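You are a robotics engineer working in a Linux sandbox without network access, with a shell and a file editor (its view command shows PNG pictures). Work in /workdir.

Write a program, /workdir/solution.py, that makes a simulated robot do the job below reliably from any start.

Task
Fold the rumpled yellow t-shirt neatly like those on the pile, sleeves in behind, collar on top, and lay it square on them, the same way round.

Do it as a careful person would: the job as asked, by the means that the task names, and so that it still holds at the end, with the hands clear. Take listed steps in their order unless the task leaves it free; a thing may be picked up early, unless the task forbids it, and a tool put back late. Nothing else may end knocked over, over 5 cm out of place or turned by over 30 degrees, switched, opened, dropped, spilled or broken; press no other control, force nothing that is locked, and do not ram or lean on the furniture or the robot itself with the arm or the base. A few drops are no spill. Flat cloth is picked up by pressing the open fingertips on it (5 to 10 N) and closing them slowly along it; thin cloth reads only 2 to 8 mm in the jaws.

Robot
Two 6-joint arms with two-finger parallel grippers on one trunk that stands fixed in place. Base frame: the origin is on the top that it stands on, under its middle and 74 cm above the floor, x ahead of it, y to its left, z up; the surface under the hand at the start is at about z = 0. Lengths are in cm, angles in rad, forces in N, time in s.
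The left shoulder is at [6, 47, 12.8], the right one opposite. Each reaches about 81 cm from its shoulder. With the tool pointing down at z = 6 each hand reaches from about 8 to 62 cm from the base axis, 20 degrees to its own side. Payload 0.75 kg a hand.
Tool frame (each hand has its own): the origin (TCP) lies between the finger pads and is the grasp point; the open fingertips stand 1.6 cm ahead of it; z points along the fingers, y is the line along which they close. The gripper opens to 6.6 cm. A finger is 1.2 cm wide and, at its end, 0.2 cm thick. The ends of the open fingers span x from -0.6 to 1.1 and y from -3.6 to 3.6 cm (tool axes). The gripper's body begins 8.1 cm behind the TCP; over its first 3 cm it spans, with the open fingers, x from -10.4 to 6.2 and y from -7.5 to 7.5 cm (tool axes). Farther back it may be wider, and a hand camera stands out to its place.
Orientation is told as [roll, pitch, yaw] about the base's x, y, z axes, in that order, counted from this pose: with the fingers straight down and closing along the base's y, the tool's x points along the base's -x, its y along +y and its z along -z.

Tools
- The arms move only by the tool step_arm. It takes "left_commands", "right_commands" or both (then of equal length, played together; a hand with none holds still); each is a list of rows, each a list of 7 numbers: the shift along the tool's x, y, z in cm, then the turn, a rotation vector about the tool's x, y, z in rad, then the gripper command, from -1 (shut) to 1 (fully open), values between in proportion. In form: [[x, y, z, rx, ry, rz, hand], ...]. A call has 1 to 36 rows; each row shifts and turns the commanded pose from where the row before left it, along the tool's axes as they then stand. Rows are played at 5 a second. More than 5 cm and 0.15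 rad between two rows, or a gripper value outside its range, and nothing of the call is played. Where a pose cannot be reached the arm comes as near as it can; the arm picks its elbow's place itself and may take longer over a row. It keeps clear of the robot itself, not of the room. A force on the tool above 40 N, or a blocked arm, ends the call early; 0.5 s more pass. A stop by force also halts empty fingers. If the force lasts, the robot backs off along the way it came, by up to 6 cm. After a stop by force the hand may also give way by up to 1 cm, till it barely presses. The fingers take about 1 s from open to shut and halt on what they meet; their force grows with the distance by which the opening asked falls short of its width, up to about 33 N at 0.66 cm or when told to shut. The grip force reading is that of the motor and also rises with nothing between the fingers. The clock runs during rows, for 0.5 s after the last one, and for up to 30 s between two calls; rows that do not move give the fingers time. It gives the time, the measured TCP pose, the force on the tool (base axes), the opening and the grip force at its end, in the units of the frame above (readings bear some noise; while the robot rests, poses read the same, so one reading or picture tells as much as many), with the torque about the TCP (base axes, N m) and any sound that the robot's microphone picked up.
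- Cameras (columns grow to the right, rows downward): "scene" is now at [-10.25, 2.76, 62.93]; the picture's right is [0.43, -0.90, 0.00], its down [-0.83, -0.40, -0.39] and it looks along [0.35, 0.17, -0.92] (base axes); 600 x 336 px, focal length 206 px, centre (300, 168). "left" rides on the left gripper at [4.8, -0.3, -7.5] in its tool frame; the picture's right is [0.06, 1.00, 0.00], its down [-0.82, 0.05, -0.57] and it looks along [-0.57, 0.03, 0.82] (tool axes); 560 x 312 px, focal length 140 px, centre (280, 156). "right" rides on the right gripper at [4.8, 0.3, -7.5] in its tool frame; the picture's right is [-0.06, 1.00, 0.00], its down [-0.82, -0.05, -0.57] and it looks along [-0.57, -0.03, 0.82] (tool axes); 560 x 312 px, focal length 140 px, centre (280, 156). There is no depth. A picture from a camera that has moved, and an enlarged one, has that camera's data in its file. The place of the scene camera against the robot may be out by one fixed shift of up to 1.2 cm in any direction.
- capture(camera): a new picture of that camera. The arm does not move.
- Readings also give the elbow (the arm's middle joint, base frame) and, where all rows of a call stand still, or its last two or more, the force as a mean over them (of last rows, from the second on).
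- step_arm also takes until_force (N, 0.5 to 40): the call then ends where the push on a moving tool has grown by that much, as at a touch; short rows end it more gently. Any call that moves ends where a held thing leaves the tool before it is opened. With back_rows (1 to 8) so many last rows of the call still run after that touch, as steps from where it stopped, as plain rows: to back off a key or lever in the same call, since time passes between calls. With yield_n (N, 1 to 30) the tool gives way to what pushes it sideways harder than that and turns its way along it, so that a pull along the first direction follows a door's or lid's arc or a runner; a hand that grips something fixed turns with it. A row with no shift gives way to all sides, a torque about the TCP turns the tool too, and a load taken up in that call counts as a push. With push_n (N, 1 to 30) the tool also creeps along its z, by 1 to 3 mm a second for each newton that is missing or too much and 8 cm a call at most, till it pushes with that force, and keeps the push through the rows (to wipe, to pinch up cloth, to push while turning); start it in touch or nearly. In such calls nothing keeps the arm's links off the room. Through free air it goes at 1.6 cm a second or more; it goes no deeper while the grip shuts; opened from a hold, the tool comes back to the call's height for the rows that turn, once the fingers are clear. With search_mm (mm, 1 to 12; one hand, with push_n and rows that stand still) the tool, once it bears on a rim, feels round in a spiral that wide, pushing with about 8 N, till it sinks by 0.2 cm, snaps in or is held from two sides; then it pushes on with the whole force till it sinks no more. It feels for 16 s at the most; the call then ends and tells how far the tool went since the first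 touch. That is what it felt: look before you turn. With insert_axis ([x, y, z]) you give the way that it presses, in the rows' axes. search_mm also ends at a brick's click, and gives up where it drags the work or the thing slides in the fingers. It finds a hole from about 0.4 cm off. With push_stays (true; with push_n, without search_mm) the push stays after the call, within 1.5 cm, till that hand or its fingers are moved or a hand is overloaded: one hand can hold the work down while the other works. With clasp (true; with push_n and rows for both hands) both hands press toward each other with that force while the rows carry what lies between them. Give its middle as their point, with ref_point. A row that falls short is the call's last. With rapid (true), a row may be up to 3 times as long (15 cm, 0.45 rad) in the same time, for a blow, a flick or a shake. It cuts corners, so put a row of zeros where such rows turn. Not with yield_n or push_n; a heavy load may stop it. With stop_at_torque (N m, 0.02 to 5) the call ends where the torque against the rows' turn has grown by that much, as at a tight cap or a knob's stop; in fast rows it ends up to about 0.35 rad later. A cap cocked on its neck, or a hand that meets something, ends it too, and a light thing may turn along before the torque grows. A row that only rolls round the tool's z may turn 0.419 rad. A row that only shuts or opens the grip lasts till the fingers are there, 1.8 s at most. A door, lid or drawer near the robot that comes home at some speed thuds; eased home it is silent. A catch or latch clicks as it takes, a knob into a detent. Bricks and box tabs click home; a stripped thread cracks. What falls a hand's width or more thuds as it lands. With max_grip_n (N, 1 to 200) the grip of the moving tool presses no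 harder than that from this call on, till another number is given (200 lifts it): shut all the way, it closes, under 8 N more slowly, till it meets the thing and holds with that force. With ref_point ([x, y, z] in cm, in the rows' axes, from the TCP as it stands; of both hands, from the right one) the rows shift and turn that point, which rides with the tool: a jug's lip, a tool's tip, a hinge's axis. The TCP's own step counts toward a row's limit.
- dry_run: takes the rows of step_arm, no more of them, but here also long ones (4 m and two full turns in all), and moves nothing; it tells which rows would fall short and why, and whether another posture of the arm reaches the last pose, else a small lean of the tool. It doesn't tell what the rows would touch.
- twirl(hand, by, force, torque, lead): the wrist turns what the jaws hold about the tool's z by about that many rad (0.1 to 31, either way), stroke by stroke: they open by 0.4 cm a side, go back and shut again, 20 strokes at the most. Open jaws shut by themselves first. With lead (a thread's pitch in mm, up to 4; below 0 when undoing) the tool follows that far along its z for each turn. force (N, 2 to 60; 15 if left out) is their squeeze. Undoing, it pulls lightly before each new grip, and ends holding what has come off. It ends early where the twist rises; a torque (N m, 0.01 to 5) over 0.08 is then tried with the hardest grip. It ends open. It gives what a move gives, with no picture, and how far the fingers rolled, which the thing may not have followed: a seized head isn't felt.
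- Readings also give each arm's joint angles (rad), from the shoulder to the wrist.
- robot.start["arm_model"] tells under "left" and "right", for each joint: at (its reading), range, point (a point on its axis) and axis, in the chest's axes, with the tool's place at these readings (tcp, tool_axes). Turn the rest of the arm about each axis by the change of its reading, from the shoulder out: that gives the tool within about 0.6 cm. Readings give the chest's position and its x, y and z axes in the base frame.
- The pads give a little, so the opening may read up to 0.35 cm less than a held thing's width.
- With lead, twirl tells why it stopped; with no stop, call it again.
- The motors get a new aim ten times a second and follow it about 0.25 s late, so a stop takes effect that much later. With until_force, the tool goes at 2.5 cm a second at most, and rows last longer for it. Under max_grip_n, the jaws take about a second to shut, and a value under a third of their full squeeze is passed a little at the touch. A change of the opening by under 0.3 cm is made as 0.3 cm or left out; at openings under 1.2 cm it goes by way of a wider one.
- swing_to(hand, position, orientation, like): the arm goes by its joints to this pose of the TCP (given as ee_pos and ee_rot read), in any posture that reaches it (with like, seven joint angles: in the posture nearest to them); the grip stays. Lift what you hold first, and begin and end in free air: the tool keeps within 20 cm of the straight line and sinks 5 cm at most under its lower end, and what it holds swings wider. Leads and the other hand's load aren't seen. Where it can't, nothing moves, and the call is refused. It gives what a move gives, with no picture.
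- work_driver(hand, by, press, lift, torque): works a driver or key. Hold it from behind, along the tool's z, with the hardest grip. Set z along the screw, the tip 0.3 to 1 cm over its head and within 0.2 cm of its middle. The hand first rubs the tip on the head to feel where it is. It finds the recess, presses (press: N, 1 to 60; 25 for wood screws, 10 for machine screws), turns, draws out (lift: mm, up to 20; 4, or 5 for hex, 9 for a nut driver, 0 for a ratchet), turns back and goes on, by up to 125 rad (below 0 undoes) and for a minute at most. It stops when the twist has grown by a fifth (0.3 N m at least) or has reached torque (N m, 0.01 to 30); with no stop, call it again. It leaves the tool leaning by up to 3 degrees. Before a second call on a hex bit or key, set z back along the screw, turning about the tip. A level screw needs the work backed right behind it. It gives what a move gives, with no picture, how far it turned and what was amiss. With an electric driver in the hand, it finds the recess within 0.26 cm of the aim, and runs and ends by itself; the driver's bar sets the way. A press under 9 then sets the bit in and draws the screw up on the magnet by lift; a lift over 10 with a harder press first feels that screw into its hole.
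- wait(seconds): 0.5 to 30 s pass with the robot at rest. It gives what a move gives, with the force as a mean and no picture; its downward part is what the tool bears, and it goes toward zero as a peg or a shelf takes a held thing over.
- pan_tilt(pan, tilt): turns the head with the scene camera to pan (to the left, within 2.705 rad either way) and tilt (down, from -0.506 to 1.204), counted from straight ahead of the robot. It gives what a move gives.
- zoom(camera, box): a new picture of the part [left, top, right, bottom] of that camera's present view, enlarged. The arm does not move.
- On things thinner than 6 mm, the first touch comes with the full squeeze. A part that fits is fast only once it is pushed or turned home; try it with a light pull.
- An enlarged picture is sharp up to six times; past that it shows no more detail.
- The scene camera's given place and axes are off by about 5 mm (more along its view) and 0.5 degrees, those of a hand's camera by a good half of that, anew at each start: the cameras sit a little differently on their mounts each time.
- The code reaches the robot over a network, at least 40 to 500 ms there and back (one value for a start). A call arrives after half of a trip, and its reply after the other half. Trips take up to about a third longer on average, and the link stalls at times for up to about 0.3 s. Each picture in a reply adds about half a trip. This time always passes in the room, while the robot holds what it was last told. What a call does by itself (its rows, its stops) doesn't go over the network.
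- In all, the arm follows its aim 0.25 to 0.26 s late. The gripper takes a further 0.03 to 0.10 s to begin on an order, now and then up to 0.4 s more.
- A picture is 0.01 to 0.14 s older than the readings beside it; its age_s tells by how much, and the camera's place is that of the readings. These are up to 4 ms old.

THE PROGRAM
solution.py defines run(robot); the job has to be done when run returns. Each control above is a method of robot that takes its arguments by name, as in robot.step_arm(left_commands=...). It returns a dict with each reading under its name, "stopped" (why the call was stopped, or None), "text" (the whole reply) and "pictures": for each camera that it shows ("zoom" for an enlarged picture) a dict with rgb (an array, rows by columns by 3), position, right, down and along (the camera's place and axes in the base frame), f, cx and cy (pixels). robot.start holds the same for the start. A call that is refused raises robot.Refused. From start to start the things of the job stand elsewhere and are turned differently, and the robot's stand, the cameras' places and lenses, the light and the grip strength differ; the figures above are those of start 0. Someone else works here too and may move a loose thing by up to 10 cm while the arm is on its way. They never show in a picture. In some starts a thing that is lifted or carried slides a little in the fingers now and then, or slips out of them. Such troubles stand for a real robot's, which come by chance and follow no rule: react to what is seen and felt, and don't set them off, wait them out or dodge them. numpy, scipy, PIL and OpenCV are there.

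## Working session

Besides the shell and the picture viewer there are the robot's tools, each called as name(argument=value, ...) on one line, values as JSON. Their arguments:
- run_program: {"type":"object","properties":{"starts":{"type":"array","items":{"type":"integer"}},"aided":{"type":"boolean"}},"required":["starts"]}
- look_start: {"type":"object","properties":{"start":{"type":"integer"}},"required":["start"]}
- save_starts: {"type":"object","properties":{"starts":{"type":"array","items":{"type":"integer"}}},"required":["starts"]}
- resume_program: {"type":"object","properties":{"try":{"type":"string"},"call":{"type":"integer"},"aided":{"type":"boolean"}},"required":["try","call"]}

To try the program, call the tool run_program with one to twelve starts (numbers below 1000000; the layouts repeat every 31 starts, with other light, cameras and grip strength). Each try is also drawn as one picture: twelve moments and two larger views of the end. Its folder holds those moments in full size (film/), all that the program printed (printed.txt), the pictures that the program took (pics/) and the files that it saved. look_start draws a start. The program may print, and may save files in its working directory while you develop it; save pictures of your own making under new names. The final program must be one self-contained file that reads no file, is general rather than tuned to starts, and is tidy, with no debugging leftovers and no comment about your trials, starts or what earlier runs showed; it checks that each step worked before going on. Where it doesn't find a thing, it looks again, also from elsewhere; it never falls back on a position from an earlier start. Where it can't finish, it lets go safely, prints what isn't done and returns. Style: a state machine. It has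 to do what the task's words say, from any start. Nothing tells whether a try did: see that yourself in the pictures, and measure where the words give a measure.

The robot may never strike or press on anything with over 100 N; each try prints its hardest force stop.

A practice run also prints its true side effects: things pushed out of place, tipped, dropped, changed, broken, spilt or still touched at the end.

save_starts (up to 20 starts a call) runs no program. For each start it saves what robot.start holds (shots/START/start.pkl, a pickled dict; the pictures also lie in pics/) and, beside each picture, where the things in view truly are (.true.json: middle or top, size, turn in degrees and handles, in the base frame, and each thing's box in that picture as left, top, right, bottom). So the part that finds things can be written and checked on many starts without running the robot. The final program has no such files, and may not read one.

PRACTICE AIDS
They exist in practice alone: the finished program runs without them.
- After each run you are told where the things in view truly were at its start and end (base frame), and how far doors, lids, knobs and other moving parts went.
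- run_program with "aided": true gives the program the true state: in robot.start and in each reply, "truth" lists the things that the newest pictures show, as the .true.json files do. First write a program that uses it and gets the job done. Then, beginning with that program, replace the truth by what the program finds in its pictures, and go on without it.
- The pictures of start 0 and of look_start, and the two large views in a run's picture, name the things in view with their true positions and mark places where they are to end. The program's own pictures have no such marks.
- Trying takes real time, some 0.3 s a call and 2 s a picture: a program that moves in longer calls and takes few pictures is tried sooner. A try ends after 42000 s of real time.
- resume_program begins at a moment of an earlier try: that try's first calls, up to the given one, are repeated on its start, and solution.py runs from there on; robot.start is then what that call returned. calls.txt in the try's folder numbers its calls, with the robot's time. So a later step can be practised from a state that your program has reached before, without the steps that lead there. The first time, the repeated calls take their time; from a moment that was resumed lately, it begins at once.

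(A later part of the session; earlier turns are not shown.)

```bash
cd /workdir; sed -n 95,192p src/a_geometry.py; sed -n 283,304p src/i_job.py; for s in 361 358; do echo == $s; grep -v "^ *\[" runs/035_start$s/log.txt | cut -c1-200 | tail -60; done
```

```text
    """The yaw that a tool has when it is stood upright."""
    return heading(-(turn(-lean_of(axes)) @ axes)[:, 0])


def bearing(side, point):
    return heading(np.asarray(point)[:2] - SHOULDER[side][:2])


def outward(side, point, tilt):
    """The pose at point with the tool leaning straight away from the arm's shoulder."""
    return np.asarray(point, float), tool_axes(bearing(side, point), tilt)


def give(side, point):
    """By how many cm a hand's aim has to sink for each newton that it is to press at this point."""
    return (np.linalg.norm((point - SHOULDER[side])[:2]) / 28) ** 1.8 / 28


def arm_posture(side, point, axes):
    """Shoulder-to-wrist distance, upper arm's stoop, wrist's bend and forearm's direction for poses."""
    wrist = point - HAND * axes[..., 2] - SHOULDER[side]
    span = np.linalg.norm(wrist, axis=-1)
    inner = np.arccos(np.clip((span ** 2 + FOREARM ** 2 - UPPER_ARM ** 2) / (2 * span * FOREARM), -1, 1))
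    slope = np.arctan2(np.hypot(wrist[..., 0], wrist[..., 1]), wrist[..., 2])
    forearm = at_height(unit(wrist[..., :2]) * np.sin(slope + inner)[..., None], np.cos(slope + inner))
    return span, slope - inner, np.arccos(np.clip((forearm * axes[..., 2]).sum(-1), -1, 1)), forearm


def droop_of(forearm, axes):
    """The sine of the angle by which tools point below their forearms; about zero the wrist has to spin round."""
    return (np.cross(unit(np.cross(UP, forearm)), forearm) * axes[..., 2]).sum(-1)


def post_offset(points):
    """The vectors from the axis of the post that carries the head to some points."""
    along = POST_TOP - POST_FOOT
    return points - POST_FOOT - np.clip((points - POST_FOOT) @ along / (along @ along), 0, 1)[..., None] * along


def post_distance(points):
    """The distance of points from the head and its post."""
    return np.minimum(np.linalg.norm(post_offset(points), axis=-1) - POST_RADIUS, np.linalg.norm(points - HEAD, axis=-1) - HEAD_RADIUS)


def within_reach(side, point, axes):
    """The nearest pose in which the arm is not stretched out, its wrist is bent but not overbent and its hand clears the post."""
    for _ in range(200):
        span, stoop, bend, forearm = arm_posture(side, point, axes)
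        slack = min(WRIST_REACH - span, 25 * (STOOP - stoop), 25 * (WRIST_BEND - bend))
        away, hull = unit(point - SHOULDER[side]), GRIPPER_HULL @ axes.T
        gaps = post_distance(point + hull)
        if slack < 0 and axes[:, 2] @ away > 0.9:
            point = point - 0.1 * away
        elif slack < 0:
            axes = turn(0.01 * unit(np.cross(axes[:, 2], away))) @ axes
        elif slack > 0.4 and gaps.min() < POST_GAP:
            axes = turn(0.01 * unit(np.cross(hull[gaps.argmin()], post_offset(point + hull[gaps.argmin()])))) @ axes
        elif slack > 0.4 and droop_of(forearm, axes) < LEAST_DROOP:
            axes = turn(0.01 * unit(np.cross(UP, forearm))) @ axes
        else:
            break
    return point, axes


def excess(values):
    """The squares of what lies above zero."""
    return np.maximum(values, 0) ** 2


def lattice(us, vs):
    return np.array([(u, v) for u in us for v in vs], float)


def box_distance(local, half_size):
    """Signed distance of points from a rectangle about the origin."""
    beyond = np.abs(local) - half_size
    return np.linalg.norm(np.maximum(beyond, 0), axis=-1) + np.minimum(beyond.max(-1), 0)


class Frame:
    """Axes on the table: v runs towards a shirt's collar and u to the right of that."""

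    def __init__(self, origin, angle):
        self.origin = np.asarray(origin, float)
        self.angle = float(angle)
        self.v = direction(self.angle)
        self.u = np.array([self.v[1], -self.v[0]])

    def world(self, local):
        local = np.asarray(local, float)
        return self.origin + local[..., :1] * self.u + local[..., 1:] * self.v

    def local(self, points):
        offset = np.asarray(points, float)[..., :2] - self.origin
        return np.stack([offset @ self.u, offset @ self.v], -1)

    def moved(self, local=(0.0, 0.0), twist=0.0):
        return Frame(self.world(local), self.angle + twist)
        return State.SHIFT_PACKET if cramped and self.shifts < self.MOST_SHIFTS * (1 + (stay > 15)) else State.LAY_ON_PILE

    # ---- spreading the shirt out

    def _cheapest(self, options, kind=Plan, worst=WORST_PLAN):
        """The plan, and what goes with it, of the least awkward option: a cost, the arguments of a plan and more."""
        total, best = math.inf, None
        for cost, arguments, *more in sorted(options, key=cost_of):
            if cost < total:
                plan = kind(self.eyes.pile, *arguments)
                if cost + plan.cost < total and plan.cost < worst:
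                    total, best = cost + plan.cost, (plan, *more)
        if best is None:
            raise OutOfReach("the hands cannot work there")
        return best

    def shake_out(self):
        """Spreads the shirt out anew: a folded one from its chest, any other from a corner that stands out."""
        neck = self.sight.neck(self.laid_in.angle) if self.last_move in self.FOLDED else None
        if neck is not None:
            held = CHEST_SPOTS[self.shakes % 2]
            return self._shake_from(Pinch(neck.world(held), neck.angle, self.THICKNESS[self.last_move] - 0.3, 0.7), held)
== 361
       truth  neck (1.2 -1.6 0.2) own (10.4 -45.6 1.4) (28.2 -21.7 0.9) (7.8 -3.8 0.1) (16.0 -19.0 0.1) top 3.6 open 0.54 corners (-5.7 -0.2 1.4) (9.2 -45.4 0.7) (28.2 -21.7 0.9) (9.9 1.0 1.2)
 284 s  lay_by_hem
   plan [229.8, 3.9] 1.9 [([33.0, 8.0], 0)] {'r': [(64, 25), (90, 84), (90, 12)], 'l': [(-106, 10), (-70, 72), (-70, 12)]} 0.4s
     press r r=63 tilt=25 z3.7 F3>z1.0 F12>z0.9 F12 e[0.2 0.3] W0.78>z2.0 F-5 e[ 0. -1.] W0.33 12s
     press l r=24 tilt=10 z3.2 F4>z0.2 F6>z0.2 F8 e[-0.1 -0.1] W0.81>z2.7 F-5 e[-0.9  0.1] W0.41 12s
     carry [169] 302s/4843 r [57.9 -5.1 42.2] lag[-0.5  0.3 -0.3] w0.33 q[ 0.6  0.4  1.   0.7  0.5 -1.4] | l [58.2 21.4 42.2] lag[-0.3  0.  -0.3] w0.41 q[ 0.3  0.2  1.1  0.8  0.9 -1.2]
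     carry [172] 308s/4925 r [12.9 -5.1  2. ] lag[0.5 0.3 0.8] w0.30 q[ 1.4  0.3  1.9 -0.1  0.7 -0.1] | l [13.  21.2  1.5] lag[ 0.6 -0.2  0.3] w0.41 q[ 1.3 -0.2  2.5 -0.1  0.6  0.2]
     side 1: 0.88 len 41.1 side(r 0.11 s 0.02) hem(r 0.18 s 0.06) print 0.4 wr 8 shoulder -3.0
     side -1: 0.84 len 41.2 side(r 0.07 s 0.00) hem(r 0.12 s 0.10) print 0.7 wr 8 shoulder -1.1
       truth  neck (-0.2 -0.3 0.2) own (-18.9 -40.9 1.3) (11.4 -42.1 0.3) (12.6 -11.7 0.1) (-18.8 -7.2 0.7) top 3.4 open 0.87 corners (15.4 -6.0 1.1) (-20.0 -6.8 1.0) (-19.1 -40.8 0.3) (11.4 -42.1 0.3
 316 s  fold_sides
   plan [7.5, 9.5, 6.3, 23.7] 3.0 [1, ([33.0, 13.0], 22), 'right'] {'l': [(-13, 35), (19, 60), (19, 12), (13, 12)], 'r': [(-3, 0), (29, 24), (29, 48), (23, 12)]} 1.8s
     press l r=67 tilt=35 z3.4 F4>z0.7 F9>z0.6 F10 e[ 0.1 -0.5] W0.41>z1.1 F-5 e[-0.8  0.6] W0.41 12s
     press r r=47 tilt=0 z3.5 F4>z0.4 F11>z0.4 F12 e[0.1 0.1] W0.48>z2.2 F-5 e[-0.1 -1.2] W0.41 12s
     carry [183] 332s/5136 l [54.   8.3 33.9] lag[-0.1 -0.7 -1.7] w0.41 q[0.6 0.3 1.1 0.4 0.8 0.8] | r [21.1 -6.8 31.4] lag[-0.  -0.1 -0.8] w0.41 q[ 1.2 -0.   1.3  0.   1.5  0.7]
     carry [185] 336s/5178 l [44.7 31.3 18.7] lag[-0.  -0.3 -0.3] w0.41 q[0.3 0.1 1.6 0.1 1.3 0.6] | r [12.3 15.4 15.4] lag[ 0.5 -0.5 -0.1] w0.41 q[ 1.5  0.6  1.1 -0.2  0.9  1.1]
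     carry [186] 338s/5197 l [42.2 37.5 15.8] lag[-0.  -0.4 -0.2] w0.41 q[ 0.2 -0.   1.8  0.1  1.2  0.5] | r [ 9.5 21.9 12.1] lag[ 0.7 -0.5 -0.2] w0.41 q[ 1.6  0.7  1.  -0.5  0.7  1.3]
       truth hands(-18.2 -20.9 13.9) neck (-19.5 -1.2 8.2) own (-1.3 -40.2 0.2) (-14.8 -40.4 5.5) (-14.7 -6.6 2.5) (0.6 -8.6 0.6) top 17.2 open 0.45 
     laid [187] 338s/5199 l err[-0.  -0.1  0.1] w0.41 | r err[ 0.2  0.  -0.1] w0.41
     carry [189] 341s/5250 l [50.4 17.3  4.8] lag[-0.3  0.2  0.2] w0.41 q[ 0.6  0.6  1.3 -0.1  1.1  0.9] | r [16.3  4.4  3. ] lag[-0.  -0.1 -0.8] w0.41 q[ 1.4  0.6  1.3 -0.2  1.1  1.1]
     carry [190] 343s/5273 l [52.6 12.9  1. ] lag[-0.1  0.3  0.2] w0.41 q[ 0.7  0.8  1.1 -0.1  1.1  0.9] | r [17.8  1.1  1.3] lag[-0.  -0.  -0.5] w0.41 q[ 1.4  0.5  1.5 -0.2  1.   1.1]
     laid [190] 343s/5273 l err[ 0.1  0.1 -0. ] w0.41 | r err[0.  0.1 0.3] w0.41
       truth  neck (-0.4 0.0 0.2) own (0.5 -40.6 0.2) (-0.2 -41.2 0.3) (-6.5 -6.1 1.2) (3.5 -9.0 0.1) top 2.4 open 0.49 corners (9.1 -0.7 0.3) (-9.4 -1.1 1.4) (-7.4 -42.2 1.2) (7.0 -41.7 0.9)
 349 s  fold_in_half
   plan [0.0] 2.2 [] {'l': [(-66, 30), (-66, 36), (-66, 36)], 'r': [(114, 35), (114, 48), (114, 36)]} 0.3s
     press l r=37 tilt=30 z3.7 F4>z0.8 F13>z0.8 F10 e[ 0.2 -0. ] W0.74>z3.2 F-6 e[-0.6  0.8] W0.67 12s
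     press r r=60 tilt=35 z3.9 F4>z1.1 F11>z1.1 F11 e[0.2 0.3] W0.59>z2.6 F-4 e[-1.1 -0.5] W0.52 12s
     carry [201] 364s/5474 l [38.7 23.1 12.5] lag[-0.5 -0.2 -0. ] w0.67 q[ 0.4 -0.1  2.1  0.7  0.8 -1.2] | r [44.4 10.9 11.3] lag[-0.3 -0.1 -1.2] w0.44 q[ 0.9  0.8  1.   0.4  0.7 -1.3]
     carry [203] 368s/5550 l [12.7 11.2  9.3] lag[ 0.4 -0.1  0.3] w0.67 q[ 1.5 -0.2  2.4 -0.5  0.4  0.7] | r [18.  -1.1  8.8] lag[ 0.3 -0.1 -0.2] w0.44 q[ 1.1  0.2  1.9  0.7  0.7 -1.3]
     carry [204] 369s/5586 l [7.7 9.3 1.2] lag[0.9 0.3 0. ] w0.70 q[ 1.8  0.1  2.3 -1.1  0.6  1.6] | r [13.  -3.   2.5] lag[0.6 0.2 0.8] w0.44 q[ 1.2  0.2  2.1  1.   0.5 -1.6]
     laid [204] 369s/5586 l err[ 0.5  0.3 -0.3] w0.70 | r err[0.3 0.2 1. ] w0.44
   packet State.LAY_ON_PILE stay 0.0 {'left': (1.8, array([-3.,  0.])), 'right': (5.7, array([3. , 0.6]))}
       truth  neck (0.2 0.3 0.2) own (-0.3 -11.0 0.1) (-1.6 -11.3 0.2) (-5.7 -5.5 1.5) (3.7 -8.0 0.6) top 3.9 open 0.27 corners (9.4 -0.6 0.1) (-9.0 -0.6 1.0) (-8.8 -20.3 1.8) (8.2 -21.5 0.8)
 376 s  lay_on_pile
   plan [0.0, 8.0, 12.0, 24.0] 26.8 droop 0.53 [16.0] {'l': ['sw0/15', '41/-30/-6', '86/-15/12', '41/0/0'], 'r': ['sw24/0', '50/-30/-6', '41/-30/-6', '32/-0/-6']} 2.4s
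     press l r=39 tilt=35 z5.4 F4>z3.8 F4>z1.2 F3>z0.9 F10>z0.9 F12>z0.7 F6>z0.5 F7 e[-0.1  0.4] W0.41 20s
   packet State.LAY_ON_PILE stay 1.1 {'left': (1.8, array([-3. ,  0.6])), 'right': (9.8, array([4. , 3.2]))}
       truth  neck (0.0 0.3 0.2) own (-0.6 -10.7 0.1) (-1.8 -10.9 0.2) (-5.9 -5.2 1.6) (3.6 -7.9 0.5) top 3.9 open 0.27 corners (9.4 -0.8 0.5) (-9.3 -0.5 1.0) (-9.5 -19.7 2.2) (7.4 -21.7 0.7)
 403 s  lay_on_pile
   plan [0.0, 8.0, 12.0, 24.0] 31.4 droop 0.53 [16.0] {'l': ['sw0/15', '41/-30/-6', '86/-15/18', '41/-0/-6'], 'r': ['sw-12/0', '41/-30/-6', '41/-30/-12', '32/-0/-6']} 1.9s
     press l r=41 tilt=35 z5.3 F3>z3.8 F4>z1.4 F3>z0.9 F8>z1.0 F15>z0.7 F5>z0.4 F9 e[-0.1  0.3] W0.78 17s
     press r r=49 tilt=32 z5.8 F3>z4.3 F2>z1.3 F14>z1.3 F13>z1.3 F6>z1.3 F8 e[ 0.4 -0.3] W0.81 14s
     carry [244] 438s/6514 l [19.   9.9 21.5] lag[-0.3  0.1 -0.9] w0.67 q[ 1.1 -0.3  2.1  0.4  0.7  1.5] | r [22.1  2.2 22.6] lag[-0.5 -0.2  0.2] w0.70 q[0.9 0.5 1.1 0.8 1.5 0.8]
       truth hands(0.0 0.0 22.1) neck (-0.6 5.8 9.5) own (-0.5 3.0 11.6) (3.6 2.3 10.9) (-5.7 5.1 15.8) (3.9 3.3 16.0) top 26.3 open 0.15 
   find_pile err 0.28 shift 0.0
     carry [248] 443s/6661 l [ 34.1 -24.2  23.6] lag[-0.2 -0.1 -0.7] w0.67 q[1.1 0.9 0.7 1.  0.5 0.8] | r [ 30.9 -31.6  24.3] lag[ 0.1 -0.2  0. ] w0.70 q[-0.1 -0.3  2.   0.9  1.6  0.5]
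       truth hands(0.0 0.0 24.0) neck (-1.9 6.1 11.6) own (-1.4 3.8 13.4) (3.1 2.6 12.6) (-6.7 4.1 17.9) (3.1 3.7 17.7) top 28.0 open 0.15 
     carry [250] 445s/6704 l [ 32.1 -23.4  19.1] lag[-0.4 -0.3 -0.4] w0.67 q[1.  0.9 0.6 1.1 0.7 0.6] | r [ 28.9 -30.7  17.5] lag[ 0.2 -0.3  0.1] w0.70 q[ 0.  -0.3  2.3  0.9  1.3  0.5]
       truth hands(0.0 0.0 18.3) neck (-3.4 4.9 6.8) own (-2.7 3.4 8.5) (1.6 2.6 6.4) (-7.1 4.2 13.9) (2.2 3.8 11.6) top 21.4 open 0.16 
     carry [252] 446s/6753 l [ 28.2 -20.7  10.9] lag[ 0.2 -0.  -1.9] w0.67 q[1.1 0.9 0.9 1.1 0.8 0.3] | r [ 24.2 -28.1  11.6] lag[ 0.2 -0.   0.3] w0.70 q[ 0.3 -0.5  2.6  0.9  0.9  0.4]
       truth hands(0.0 0.0 11.3) neck (-2.9 9.0 6.4) own (-1.7 8.8 6.4) (2.1 7.5 6.7) (-6.5 7.5 8.9) (3.2 6.7 9.2) top 14.9 open 0.22 
     carry [254] 448s/6826 l [ 23.1 -18.6   8.6] lag[ 0.2  0.3 -1. ] w0.67 q[1.2 0.8 0.9 0.5 0.8 0.5] | r [ 19.7 -26.1   7.9] lag[0.3 0.1 0.5] w0.70 q[ 0.9 -0.6  2.7  0.1  0.5  1.4]
       truth hands(0.0 0.0 8.3) neck (-2.1 13.7 7.0) own (-1.5 11.6 7.8) (2.9 10.8 6.4) (-6.1 8.2 9.1) (3.4 7.5 8.0) top 11.7 open 0.23 
     laid [255] 448s/6832 l err[-0.   0.3  0.9] w0.67 | r err[0.1 0.2 0.2] w0.70
 452 s  check_pile
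        not neat enough: collar set back, 1.1 times the tolerance
       truth  neck (-2.5 8.5 7.0) own (-2.0 6.6 7.6) (2.4 5.9 6.4) (-6.7 3.3 9.0) (3.1 2.5 8.1) top 11.1 open 0.24 corners (-10.3 7.5 6.7) (-8.9 -10.6 7.8) (8.4 -9.6 8.2) (6.6 9.3 6.7)
   END pile [25.94, -24.7, -0.44] State.GIVE_UP {'warp': 0.89, 'wrinkles': 0.21, 'shift across': 0.27, 'shift along': 0.81, 'turn': 0.44, 'overhang': 0.53, 'hidden collar': 0.43, 'collar off centre': 
Not done: the shirt does not lie neatly folded on the pile.
FINISHED [267] 467s/6932 setbacks 0
== 358
     carry [214] 398s/5532 r [ 48.6 -10.1   4.9] lag[0.  0.4 0.7] w0.37 q[ 0.7  0.7  1.1 -0.1  1.1  1.4] | l [20.9 13.3  3.4] lag[0.4 0.4 0. ] w0.48 q[ 1.2  0.2  1.9 -0.   1.   0.5]
     carry [215] 399s/5557 r [ 46.2 -13.6   0.5] lag[0.1 0.6 0.2] w0.37 q[ 0.8  0.6  1.4 -0.2  1.   1.5] | l [18.6 10.2  1. ] lag[0.5 0.4 0. ] w0.48 q[ 1.2  0.3  1.9 -0.   1.   0.6]
     laid [215] 399s/5557 r err[ 0.1  0.2 -0.5] w0.37 | l err[ 0.1  0.  -0. ] w0.48
   find_pile err 0.34 shift 0.0
        not neat enough: slant of the hem, 1.5 times the tolerance
       truth  neck (-3.7 -0.3 0.2) own (-4.8 -42.0 0.2) (3.9 -38.4 0.6) (-4.0 -6.2 2.3) (1.5 -11.0 0.1) top 3.8 open 0.46 corners (-8.0 -0.7 0.6) (-7.5 -41.8 1.3) (7.2 -40.2 2.0) (8.1 -1.9 2.1)
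 406 s  shake_out
   plan [3.2, 10.7] 1.3 ['left', ([34.0, 17.0], 38)] {'l': [(-78, 45), (-68, 72), (-58, 12)]} 0.2s
     press l r=68 tilt=45 z3.3 F3>z0.2 F5>z0.1 F11>z0.1 F10 e[-0.6 -0.6] W0.65>z0.7 F-5 e[-1.4  0.1] W0.20 15s
     carry [229] 427s/5820 l [ 7.3 -3.5 53. ] lag[-0.1 -0.1 -0.5] w0.20 q[ 1.5 -0.   1.   0.   1.   0.3]
     carry [232] 433s/5891 l [51.1 30.   6.5] lag[ 0.1 -0.2  0.5] w0.17 q[ 0.3  0.4  1.5  0.2  1.1 -0.8]
   far end [42.0] [234] 433s/5900
       truth  neck (-0.9 -8.3 0.5) own (-3.8 -23.4 0.3) (-14.2 -35.5 0.5) (6.0 -24.8 1.1) (-1.9 -10.2 1.2) top 7.9 open 0.38 corners (0.5 -0.1 5.4) (-2.2 0.5 6.8) (-14.0 -37.6 0.6) (4.4 -28.1 1.7)
   plan [14.1, 3.0] 0.5 [([30.0, 9.0], -22), Diagonal(held=(-6.5, -4.2), way=-1)] {'l': [(-57, 12), (-13, 12), (-13, 12)], 'r': [(56, 30), (91, 24), (91, 0)]} 0.4s
     press r r=64 tilt=30 z3.3 F4>z0.7 F10>z0.7 F10 e[0.7 0. ] W0.37>z1.8 F-5 e[ 0.4 -1.2] W0.34 13s
     carry [242] 451s/6092 l [24.2 33.6 32.7] lag[ 0.  -0.1  0.2] w0.17 q[ 0.6 -0.5  1.7  0.1  1.8  0.4] | r [ 7.8 -4.9 31.8] lag[-0.3  0.3 -0.7] w0.34 q[ 1.7  0.1  1.2 -0.3  1.6  0. ]
     carry [244] 456s/6148 l [57.1 19.8  1.3] lag[-0.3 -0.1 -0.2] w0.17 q[0.5 0.8 1.1 0.  1.1 0.3] | r [ 40.7 -18.5   1.8] lag[-0.6  0.4  0.3] w0.34 q[ 0.7  0.4  1.6  0.   1.1 -0.9]
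   find_pile err 0.34 shift 0.0
 461 s  lay_by_hem
   plan [41.2, 2.7] 2.3 [([33.0, 4.0], 0)] {'r': [(-55, 0), (-10, 84), (-10, 12)], 'l': [(-65, 20), (-90, 72), (-90, 12)]} 0.4s
     press r r=43 tilt=0 z3.6 F3>z0.2 F11>z0.3 F10 e[0.3 0.2] W0.41>z2.4 F-5 e[-0.6 -0.5] W0.37 11s
     press l r=48 tilt=20 z3.3 F2>z0.3 F7>z0.2 F11 e[ 0.4 -0.1] W0.31>z2.0 F-6 e[-0.3  1. ] W0.31 11s
     carry [255] 478s/6342 r [57.9 -7.8 42.2] lag[-0.6  0.7 -0.3] w0.37 q[ 0.7  0.3  1.1 -0.5  0.3  1.2] | l [57.7 15.4 42. ] lag[-0.8 -1.1 -0.5] w0.31 q[ 0.4  0.2  1.   0.7  0.8 -1.4]
     carry [258] 484s/6422 r [13.  -8.1  1.9] lag[0.5 0.5 0.7] w0.37 q[ 1.5  0.3  1.9 -0.3  0.9  1.8] | l [12.9 16.2  1.7] lag[ 0.5 -0.4  0.5] w0.27 q[ 1.3 -0.   2.3  0.1  0.6 -0.3]
   find_pile err 0.34 shift 0.0
     side 1: 0.91 len 41.5 side(r 0.46 s -0.04) hem(r 0.67 s 0.06) print -1.6 wr 8 shoulder -1.2
     side -1: no len 41.5 side(r 0.13 s 0.13) hem(r 0.12 s -0.11) print -1.6 wr 8 shoulder 0.2
       truth  neck (4.6 -1.5 0.2) own (-8.6 -41.0 0.2) (14.7 -38.7 0.2) (17.6 -12.7 0.1) (-9.9 -15.3 0.1) top 4.1 open 0.73 corners (16.1 -5.9 1.5) (-8.8 -4.9 2.5) (-12.0 -40.6 0.2) (15.8 -38.4 1.3)
 491 s  fold_sides
   plan [7.5, 7.5] 2.2 [1, ([35.0, 2.0], -38), 'left'] {'r': [(6, 20), (-31, 36), (-31, 72), (-37, 12)], 'l': [(6, 0), (-31, 24), (-31, 0), (-37, 0)]} 1.2s
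     press r r=60 tilt=20 z3.4 F3>z0.3 F8>z0.3 F9 e[-0.1  0.7] W0.31>z1.5 F-5 e[-1.  -0.4] W0.27 12s
     press l r=53 tilt=0 z3.2 F2>z-0.0 F10>z-0.0 F9 e[ 0.3 -0.1] W0.37>z1.0 F-5 e[0.1 1.2] W0.37 12s
     carry [269] 508s/6641 r [ 42.4 -18.4  35.3] lag[ 0.   0.3 -0.4] w0.27 q[ 0.7 -0.   1.2 -0.1  1.3  1.2] | l [12.2  1.6 31.8] lag[-0.2 -0.4 -0.5] w0.37 q[1.4 0.1 1.1 0.1 1.5 0.9]
     carry [271] 512s/6695 r [57.4  0.3 18.6] lag[ 0.1 -0.5 -0.4] w0.27 q[ 0.8  0.6  1.1 -0.6  0.5  1.7] | l [27.3 21.4 15.6] lag[ 0.  -0.1  0. ] w0.37 q[ 0.9 -0.1  1.8 -0.   1.4  0.3]
     carry [272] 513s/6717 r [61.5  6.  15.8] lag[ 0.4 -0.4 -0.3] w0.27 q[ 0.8  0.9  0.8 -0.9  0.4  2.1] | l [31.1 26.5 12.5] lag[-0.1 -0.2  0.3] w0.37 q[ 0.7 -0.1  1.9 -0.   1.3  0.2]
       truth hands(-18.3 -20.9 14.1) neck (-19.0 -2.8 11.4) own (-5.8 -41.7 0.5) (-14.9 -41.5 9.6) (-13.7 -10.8 2.6) (-0.4 -11.2 1.1) top 16.6 open 0.43 
     laid [273] 513s/6721 r err[0.3 0.1 0.1] w0.27 | l err[-0.1 -0.1  0.2] w0.37
     carry [275] 518s/6792 r [ 47.8 -11.1   5.2] lag[0.  0.5 0.5] w0.24 q[ 0.8  0.7  1.1 -0.2  1.2  1.5] | l [19.8 12.2  3.8] lag[0.2 0.5 0. ] w0.37 q[ 1.2  0.2  1.9 -0.   1.   0.6]
     carry [276] 519s/6822 r [ 44.9 -15.2   0.4] lag[ 0.1  0.6 -0.1] w0.24 q[ 0.8  0.6  1.4 -0.2  1.1  1.5] | l [17.6  8.6  1. ] lag[0.4 0.4 0. ] w0.37 q[ 1.3  0.3  1.8 -0.   1.   0.6]
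     laid [276] 519s/6822 r err[ 0.   0.1 -0.6] w0.24 | l err[ 0.2 -0.1 -0. ] w0.37
   find_pile err 0.34 shift 0.0
        not neat enough: right crease, 1.6 times the tolerance
       truth  neck (5.8 -1.9 0.2) own (-2.5 -42.4 0.5) (11.8 -41.0 0.2) (1.1 -10.9 0.5) (5.6 -11.4 0.5) top 3.2 open 0.52 corners (-5.3 -3.3 0.3) (-5.5 -43.4 1.2) (12.1 -42.2 0.3) (10.2 -1.5 0.5)
 526 s  fold_sides
   plan [20.0, 4.0] 5.2 [-1, ([34.0, 1.0], -38), 'left'] {'r': [(1, 40), (-2, 72), (-2, 12), (2, 24)], 'l': [(-39, 0), (-42, 0), (-42, 0), (-38, 0)]} 0.3s
     press r r=65 tilt=40 z3.3 F3>z0.6 F9>z0.6 F10 e[ 0.4 -0.4] W0.20>z1.7 F-4 e[-0.8 -1. ] W0.20 11s
     press l r=33 tilt=0 z3.4 F3>z0.1 F6>z0.2 F14 e[-0.4 -0.4] W0.37>z2.4 F-5 e[-1.   0.8] W0.34 11s
     carry [288] 541s/7015 r [56.2 -0.3 32.8] lag[-0.4 -0.  -0. ] w0.20 q[ 0.8  0.5  1.  -0.6  0.5  1.2] | l [28.4 23.4 30.7] lag[-0.1  0.2  0. ] w0.34 q[ 0.8 -0.1  1.3 -0.   1.9  0.1]
     carry [290] 545s/7058 r [ 41.5 -19.4  15.8] lag[-0.1  0.2 -0.3] w0.20 q[ 0.7  0.   1.8 -0.1  0.9  0.8] | l [14.   4.3 13.7] lag[ 0.4  0.5 -0.2] w0.34 q[ 1.4  0.3  1.4 -0.   1.4  0.7]
     carry [291] 546s/7075 r [ 37.7 -24.7  12.9] lag[-0.   0.4 -0.3] w0.20 q[ 0.6 -0.   1.9 -0.   1.1  0.7] | l [ 9.8 -1.4 10.4] lag[ 0.5  0.4 -0.4] w0.34 q[ 1.5  0.5  1.2 -0.   1.4  0.8]
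       truth hands(17.6 -20.9 11.6) neck (12.7 -1.2 3.1) own (16.7 -41.5 9.2) (3.3 -41.5 1.7) (-5.9 -13.1 0.6) (11.6 -8.7 2.8) top 13.5 open 0.55 
     laid [292] 546s/7077 r err[0.1 0.1 0. ] w0.20 | l err[ 0.1 -0.1 -0.2] w0.34
     carry [294] 550s/7121 r [49.4 -9.7  4. ] lag[-0.1 -0.3  0.1] w0.20 q[ 0.7  0.7  1.1 -0.1  1.2  0.8] | l [20.  12.2  3.2] lag[-0.1 -0.1 -0.2] w0.34 q[ 1.2  0.2  1.9 -0.   1.   0.5]
     carry [295] 552s/7140 r [52.1 -6.1  1.5] lag[ 0.2 -0.1  0.6] w0.20 q[ 0.8  0.8  1.1 -0.3  1.   0.9] | l [22.3 15.   1.3] lag[ 0.  -0.2  0.1] w0.34 q[ 1.1  0.2  2.  -0.   0.9  0.5]
     laid [295] 552s/7140 r err[0.2 0.2 0.5] w0.20 | l err[ 0.1 -0.1  0.3] w0.34
   find_pile err 0.34 shift 0.0
        not neat enough: width at the collar, 2.4 times the tolerance
       truth  neck (3.9 -0.9 1.2) own (-6.0 -41.9 0.5) (-2.3 -42.2 0.2) (-10.3 -14.9 0.6) (5.1 -9.4 1.5) top 3.9 open 0.41 corners (-7.4 -4.4 1.2) (-9.2 -42.3 0.6) (4.3 -44.6 0.4) (3.9 -0.9 1.2)
Not done: the shirt does not lie neatly folded on the pile.
FINISHED [307] 569s/7194 setbacks 0
```

```bash
cd /workdir; cat > dev/landings.py <<'E'
import re,sys,glob
for run in sys.argv[1:]:
  for d in sorted(glob.glob('/workdir/runs/%s_start*'%run)):
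    try: L=open(d+'/log.txt').read().split('\n')
    except: continue
    s=int(d.split('start')[-1])
    for i,l in enumerate(L):
        if re.match(r' *\d+ s  lay_on_pile',l):
            j=i+1
            while j<len(L) and not re.match(r' *\d+ s  (?!check_pile)',L[j]): j+=1
            seg=L[i:j]
            if not any('check_pile' in x for x in seg): continue
            before=[x for x in L[max(0,i-3):i] if 'truth' in x]
            print('==',run,s,'L%d'%(s%31),l.strip())
            if before: print('   before',re.sub(r'own .*top','top',before[-1].strip())[:150])
            for x in seg:
                if 'plan [' in x: print('  ',x.strip()[:170])
            print('   ',' | '.join(re.sub(r'truth hands\(0.0 0.0 (\S+)\) neck (\(.*?\)) own.*top (\S+).*',r'h\1 \2 t\3',x.strip()) for x in seg if 'truth hands' in x))
            for x in seg:
                if 'truth  neck' in x: print('   end',re.sub(r'own .*top','top',x.strip())[:150])
                if 'not neat' in x: print('  ',x.strip())
E
python dev/landings.py 034 035
```

```text
== 034 314 L4 203 s  lay_on_pile
   before truth  neck (-1.7 0.3 0.2) top 4.4 open 0.25 corners (6.3 0.1 1.6) (-6.6 2.0 0.4) (-9.8 -20.4 1.8) (6.2 -21.0 1.7)
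   plan [0.0, 8.0, 12.0, 24.0] 18.0 droop 0.65 [18.03784852269007] {'l': ['sw0/0', '41/-30/-6', '86/-30/6', '41/-0/-6'], 'r': ['sw0/0', '50/-30/-0', '41/-30/-6', '32/-0/-6']
    h22.9 (-3.4 6.7 9.0) t27.8 | h26.0 (0.6 5.8 11.1) t30.1 | h19.8 (-2.4 6.1 5.2) t23.6 | h11.7 (-0.7 13.7 3.5) t16.0 | h7.9 (-0.7 16.7 6.4) t11.3
   end truth  neck (-0.8 10.2 6.4) top 11.1 open 0.24 corners (-5.8 11.9 6.8) (-8.3 -11.0 7.1) (7.2 -10.8 10.3) (8.1 9.1 7.1)
== 034 319 L9 204 s  lay_on_pile
   before truth  neck (-0.8 0.3 0.2) top 4.0 open 0.26 corners (8.7 -1.0 0.2) (-8.8 0.5 0.4) (-8.9 -20.5 2.6) (6.9 -20.9 1.6)
   plan [0.0, 8.0, 12.0, 24.0] 10.8 droop 0.65 [17.755697672615703] {'l': ['sw-12/0', '41/-30/-6', '59/-30/-0', '41/-0/-6'], 'r': ['sw0/0', '50/-30/-6', '50/-30/-6', '32/-0/
    h23.0 (0.3 5.5 9.2) t27.3 | h25.6 (0.9 5.4 11.3) t29.5 | h18.8 (-1.1 6.0 4.6) t22.0 | h12.9 (-1.6 12.6 3.6) t15.7 | h7.8 (-1.5 16.6 6.4) t11.5
   end truth  neck (-0.5 10.2 6.4) top 10.6 open 0.27 corners (9.1 9.8 7.0) (-9.3 9.2 6.0) (-8.2 -11.2 8.5) (8.0 -10.9 7.8)
== 034 322 L12 197 s  lay_on_pile
   before truth  neck (0.1 0.2 0.2) top 3.8 open 0.28 corners (7.8 -0.1 0.4) (-10.5 -1.1 1.3) (-10.6 -21.3 1.4) (6.6 -21.3 2.2)
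   plan [0.0, 8.0, 12.0, 24.0] 22.7 droop 0.65 [17.59402140158211] {'l': ['sw0/15', '41/-30/-6', '86/-15/12', '41/-0/-6'], 'r': ['sw0/0', '50/-30/-6', '41/-30/-6', '32/-0/-6
    h23.7 (2.0 5.8 9.8) t28.2 | h25.9 (1.4 5.1 11.7) t30.1 | h19.2 (0.6 6.4 5.0) t22.8 | h11.7 (1.1 12.7 2.9) t16.5 | h7.8 (1.2 16.6 6.4) t11.4
   not neat enough: hidden collar, 1.8 times the tolerance
   end truth  neck (1.8 10.4 6.4) top 10.8 open 0.28 corners (-9.7 8.3 7.6) (-8.7 -10.6 7.8) (8.4 -10.8 8.6) (9.8 9.5 6.3)
== 034 327 L17 239 s  lay_on_pile
   before truth  neck (-4.4 -1.3 0.2) top 5.2 open 0.26 corners (4.9 -2.0 1.9) (-14.2 -5.1 1.9) (-13.3 -20.8 1.0) (2.7 -22.6 1.8)
   plan [0.0, 8.0, 12.0, 24.0] 63.8 droop 0.43 [14.5] {'l': ['sw0/28', '41/-15/-6', '77/15/18', '50/-0/-6'], 'r': ['sw0/0', '50/-15/-0', '41/-30/-12', '32/-0/-6']} 3.4s
    h19.3 (-1.6 6.9 8.3) t22.6 | h22.9 (-2.1 6.2 11.4) t26.9 | h17.2 (-2.6 7.5 6.4) t20.7 | h11.1 (-2.6 12.4 5.5) t14.7 | h8.1 (-0.7 14.0 6.4) t11.5
   end truth  neck (-2.0 9.9 6.4) top 11.5 open 0.23 corners (-6.4 9.4 7.3) (-9.4 -6.6 9.6) (6.5 -10.3 7.7) (7.4 8.4 8.0)
== 034 330 L20 210 s  lay_on_pile
   before truth  neck (-0.2 0.4 0.2) top 4.1 open 0.25 corners (5.1 1.8 0.2) (-9.3 -1.3 0.9) (-7.4 -21.1 1.3) (7.5 -21.5 2.2)
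   plan [0.0, 8.0, 12.0, 24.0] 33.3 droop 0.53 [16.0] {'l': ['sw0/15', '41/-30/-6', '86/-15/12', '41/0/-6'], 'r': ['sw0/0', '50/-30/-0', '41/-30/-12', '32/-0/-6']} 2.9s
    h21.2 (-2.1 6.0 8.6) t24.9 | h23.3 (-2.5 6.9 11.3) t27.3 | h17.5 (-2.1 6.7 6.5) t21.8 | h11.8 (-3.8 12.5 6.4) t14.8 | h7.9 (-2.5 14.4 7.4) t11.1
   not neat enough: shift across, 1.1 times the tolerance
   end truth  neck (-2.5 8.7 6.6) top 10.7 open 0.23 corners (-10.8 6.2 6.4) (-8.3 -11.0 7.9) (7.7 -11.1 8.2) (5.1 9.6 7.7)
== 034 332 L22 207 s  lay_on_pile
   before truth  neck (-0.8 -0.0 0.3) top 3.6 open 0.27 corners (8.9 -3.0 0.8) (-7.7 0.8 0.8) (-9.6 -20.4 1.4) (7.6 -21.1 1.3)
   plan [0.0, 8.0, 12.0, 24.0] 20.7 droop 0.65 [18.44096930916575] {'l': ['sw0/0', '41/-30/-6', '86/-30/6', '41/0/-6'], 'r': ['sw12/0', '50/-30/-6', '41/-30/-6', '32/-15/-12
    h23.9 (0.3 8.3 11.9) t29.2 | h26.4 (-0.3 6.9 14.0) t31.4 | h20.0 (-2.1 6.8 7.6) t25.3 | h12.1 (-0.4 14.2 4.9) t16.7 | h7.6 (0.0 16.4 7.1) t11.4
   not neat enough: shift across, 1.3 times the tolerance
   end truth  neck (-0.6 9.8 7.0) top 10.2 open 0.27 corners (-8.3 10.3 7.4) (-9.1 -10.9 8.0) (8.1 -11.2 8.0) (8.7 6.4 7.4)
== 034 337 L27 171 s  lay_on_pile
   before truth  neck (0.4 0.1 0.2) top 4.0 open 0.29 corners (11.1 -1.8 1.6) (-8.4 -0.1 1.0) (-8.7 -19.9 1.9) (9.3 -21.0 2.8)
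   plan [0.0, 8.0, 12.0, 24.0] 12.4 droop 0.65 [17.38532271653139] {'l': ['sw12/0', '41/-30/-6', '68/-30/0', '41/-0/-6'], 'r': ['sw12/0', '50/-30/-6', '41/-30/-6', '32/-15/-
    h23.2 (0.9 5.7 9.7) t28.6 | h25.4 (0.8 5.2 11.5) t30.7 | h19.1 (-0.5 5.9 5.3) t23.6 | h11.5 (-1.0 13.1 3.1) t16.8 | h7.9 (-1.0 16.3 6.4) t11.8
   end truth  neck (-0.7 10.2 6.4) top 10.5 open 0.3 corners (-10.5 9.2 6.6) (-9.7 -9.9 7.6) (9.0 -10.2 8.9) (10.1 7.9 7.1)
== 035 347 L6 209 s  lay_on_pile
   before truth  neck (-0.3 0.1 0.2) top 4.2 open 0.27 corners (9.0 -1.4 0.8) (-7.2 0.5 1.1) (-8.5 -21.1 2.6) (8.9 -21.9 1.5)
   plan [0.0, 8.0, 12.0, 24.0] 20.0 droop 0.65 [19.124290128099183] {'l': ['sw0/15', '41/-30/-6', '86/-30/6', '32/0/-6'], 'r': ['sw0/0', '41/-30/-6', '41/-30/-6', '32/-0/-6'
    h24.6 (-1.5 5.3 9.1) t29.2 | h27.2 (-0.5 4.8 11.4) t30.3 | h19.5 (-1.6 4.5 6.4) t22.9 | h12.7 (-1.2 11.1 6.4) t16.7 | h8.0 (-1.1 15.9 6.4) t11.0
   not neat enough: collar set back, 1.0 times the tolerance
   end truth  neck (-0.7 9.4 6.4) top 10.6 open 0.26 corners (-7.1 10.4 7.8) (-8.1 -11.4 8.2) (9.0 -10.9 8.3) (8.7 8.4 7.2)
== 035 347 L6 517 s  lay_on_pile
   before truth  neck (-0.6 0.3 0.2) top 4.1 open 0.26 corners (7.2 -0.2 0.7) (-10.0 -0.3 0.2) (-10.1 -19.8 2.1) (5.4 -21.9 1.2)
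   plan [0.0, 8.0, 12.0, 24.0] 23.1 droop 0.65 [17.905345425035954] {'l': ['sw0/15', '41/-30/-6', '86/-30/6', '32/-0/-6'], 'r': ['sw0/0', '50/-30/-6', '41/-30/-6', '32/-0/-6
    h23.1 (-2.6 5.5 7.7) t27.5 | h25.7 (-0.1 4.4 9.7) t28.7 | h19.8 (-0.8 6.8 5.3) t23.3 | h11.8 (-0.1 13.1 3.2) t15.2 | h8.0 (-0.6 16.6 6.4) t11.6
   end truth  neck (0.2 10.7 6.4) top 10.3 open 0.26 corners (-9.8 9.3 6.4) (-8.0 -9.9 8.6) (7.8 -10.9 8.1) (8.0 10.5 7.2)
== 035 349 L8 199 s  lay_on_pile
   before truth  neck (-0.3 -0.1 0.6) top 3.8 open 0.27 corners (9.4 -0.8 0.8) (-8.4 -0.2 1.1) (-8.4 -21.4 1.3) (8.6 -21.5 1.4)
   plan [0.0, 8.0, 12.0, 24.0] 24.8 droop 0.65 [18.136300735941525] {'l': ['sw0/15', '41/-30/-6', '86/-15/6', '41/-0/0'], 'r': ['sw12/0', '50/-30/-6', '41/-30/-6', '32/-15/-
    h23.5 (-0.8 6.0 8.5) t27.5 | h25.7 (0.5 5.9 10.8) t29.6 | h19.7 (-0.3 6.7 4.9) t23.5 | h12.0 (-0.5 12.8 3.2) t15.5 | h7.8 (1.1 17.1 6.6) t11.1
   end truth  neck (1.2 11.0 6.9) top 10.2 open 0.27 corners (-7.3 11.5 7.4) (-8.0 -9.4 9.4) (8.8 -10.5 7.3) (10.8 8.2 7.1)
== 035 356 L15 206 s  lay_on_pile
   before truth  neck (0.6 0.4 0.2) top 3.9 open 0.29 corners (10.0 0.0 0.7) (-7.8 -0.8 2.4) (-7.7 -22.0 2.1) (8.3 -22.0 1.7)
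   plan [0.0, 8.0, 12.0, 24.0] 11.8 droop 0.65 [19.206996115760795] {'l': ['sw0/0', '41/-30/-6', '59/-30/-6', '41/-0/-6'], 'r': ['sw12/0', '41/-30/-6', '41/-30/-6', '32/-15/
    h25.2 (0.6 5.4 8.4) t28.0 | h27.3 (1.8 4.9 10.3) t30.3 | h19.9 (0.3 6.7 3.4) t22.7 | h12.7 (0.9 13.3 2.6) t15.8 | h7.3 (0.2 18.0 6.4) t10.2
   end truth  neck (0.8 11.1 6.4) top 10.0 open 0.28 corners (10.5 9.6 6.2) (-9.3 9.4 7.8) (-8.0 -11.4 8.3) (8.1 -11.2 7.9)
== 035 358 L17 159 s  lay_on_pile
   before truth  neck (-0.5 -0.1 0.2) top 4.1 open 0.29 corners (-7.7 -0.4 1.4) (-7.6 -22.2 2.1) (9.5 -22.5 1.6) (9.8 -0.9 0.5)
   plan [0.0, 8.0, 12.0, 24.0] 41.5 droop 0.43 [14.5] {'l': ['sw0/28', '50/-15/-6', '86/0/12', '50/0/-6'], 'r': ['sw0/0', '41/-30/-6', '41/-30/-6', '32/0/-6']} 4.3s
    h20.3 (-2.9 5.7 10.6) t24.0 | h22.2 (-2.4 6.9 12.1) t25.0 | h18.0 (-4.3 6.1 8.2) t20.5 | h10.7 (-3.8 9.1 6.4) t12.8 | h8.2 (-3.0 12.5 6.4) t11.0
   not neat enough: warp, 1.2 times the tolerance
   end truth  neck (-4.3 9.0 6.4) top 11.0 open 0.24 corners (-11.2 10.1 8.1) (-9.8 -8.2 7.3) (7.5 -8.7 7.3) (6.4 9.2 6.8)
== 035 361 L20 180 s  lay_on_pile
   before truth  neck (0.8 0.5 0.2) top 3.8 open 0.28 corners (9.4 -0.9 0.5) (-9.9 0.0 1.1) (-9.6 -20.4 1.1) (7.2 -21.5 1.8)
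   plan [0.0, 8.0, 12.0, 24.0] 25.5 droop 0.53 [16.0] {'l': ['sw0/15', '41/-30/-6', '86/-15/12', '41/0/0'], 'r': ['sw24/0', '41/-30/-0', '41/-30/-6', '32/0/-6']} 2.8s
    h22.0 (1.1 5.6 10.2) t25.1 | h23.9 (-0.1 5.8 12.3) t26.6 | h18.8 (-0.6 4.8 6.6) t21.8 | h11.1 (-0.4 9.6 6.4) t14.0 | h8.0 (-0.3 13.6 6.4) t11.0
   not neat enough: collar set back, 1.3 times the tolerance
   end truth  neck (-0.3 8.4 6.4) top 11.0 open 0.24 corners (-11.1 7.1 6.4) (-9.0 -9.0 7.5) (8.7 -9.7 7.3) (8.4 7.4 6.8)
== 035 361 L20 403 s  lay_on_pile
   before truth  neck (0.0 0.3 0.2) top 3.9 open 0.27 corners (9.4 -0.8 0.5) (-9.3 -0.5 1.0) (-9.5 -19.7 2.2) (7.4 -21.7 0.7)
   plan [0.0, 8.0, 12.0, 24.0] 31.4 droop 0.53 [16.0] {'l': ['sw0/15', '41/-30/-6', '86/-15/18', '41/-0/-6'], 'r': ['sw-12/0', '41/-30/-6', '41/-30/-12', '32/-0/-6']} 1.9s
    h22.1 (-0.6 5.8 9.5) t26.3 | h24.0 (-1.9 6.1 11.6) t28.0 | h18.3 (-3.4 4.9 6.8) t21.4 | h11.3 (-2.9 9.0 6.4) t14.9 | h8.3 (-2.1 13.7 7.0) t11.7
   not neat enough: collar set back, 1.1 times the tolerance
   end truth  neck (-2.5 8.5 7.0) top 11.1 open 0.24 corners (-10.3 7.5 6.7) (-8.9 -10.6 7.8) (8.4 -9.6 8.2) (6.6 9.3 6.7)
== 035 367 L26 176 s  lay_on_pile
   before truth  neck (0.4 -0.1 0.2) top 4.0 open 0.28 corners (-8.4 -0.2 0.7) (-8.1 -21.2 2.1) (8.5 -21.3 1.4) (9.0 -0.7 0.8)
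   plan [0.0, 8.0, 12.0, 24.0] 13.2 droop 0.65 [17.86745940004348] {'l': ['sw0/0', '59/-30/0', '32/-30/-12', '32/-15/-6'], 'r': ['sw12/0', '32/-30/-6', '50/-30/-0', '32/0/-6
    h24.0 (0.0 4.9 8.9) t27.5 | h26.5 (0.7 4.9 11.1) t29.1 | h19.1 (0.3 5.8 3.6) t21.9 | h12.1 (0.3 12.4 3.2) t14.6 | h7.9 (0.5 17.0 6.4) t10.5
   end truth  neck (1.4 10.9 6.4) top 10.4 open 0.27 corners (10.2 9.5 6.7) (-8.6 10.7 6.9) (-8.6 -9.5 7.9) (8.2 -10.3 8.9)
== 035 370 L29 145 s  lay_on_pile
   before truth  neck (0.2 -0.4 0.2) top 3.8 open 0.28 corners (-7.4 -0.4 0.7) (-6.5 -22.1 1.7) (8.6 -22.4 1.0) (9.9 -1.1 0.4)
   plan [0.0, 8.0, 12.0, 24.0] 16.4 droop 0.65 [18.226919477956955] {'l': ['sw0/0', '50/-30/0', '50/-30/-6', '32/-0/-12'], 'r': ['sw12/0', '32/-30/-6', '41/-30/-0', '32/-15/
    h23.4 (-2.2 6.2 10.2) t28.8 | h26.0 (0.6 6.3 12.3) t30.7 | h18.9 (-0.2 6.5 4.9) t23.1 | h12.9 (-2.0 12.9 2.9) t18.1 | h7.3 (-1.2 16.9 6.4) t11.3
   end truth  neck (-1.2 10.7 6.4) top 10.5 open 0.26 corners (8.7 9.5 6.8) (-9.1 10.9 7.4) (-8.1 -10.4 7.7) (7.2 -10.9 8.2)
```

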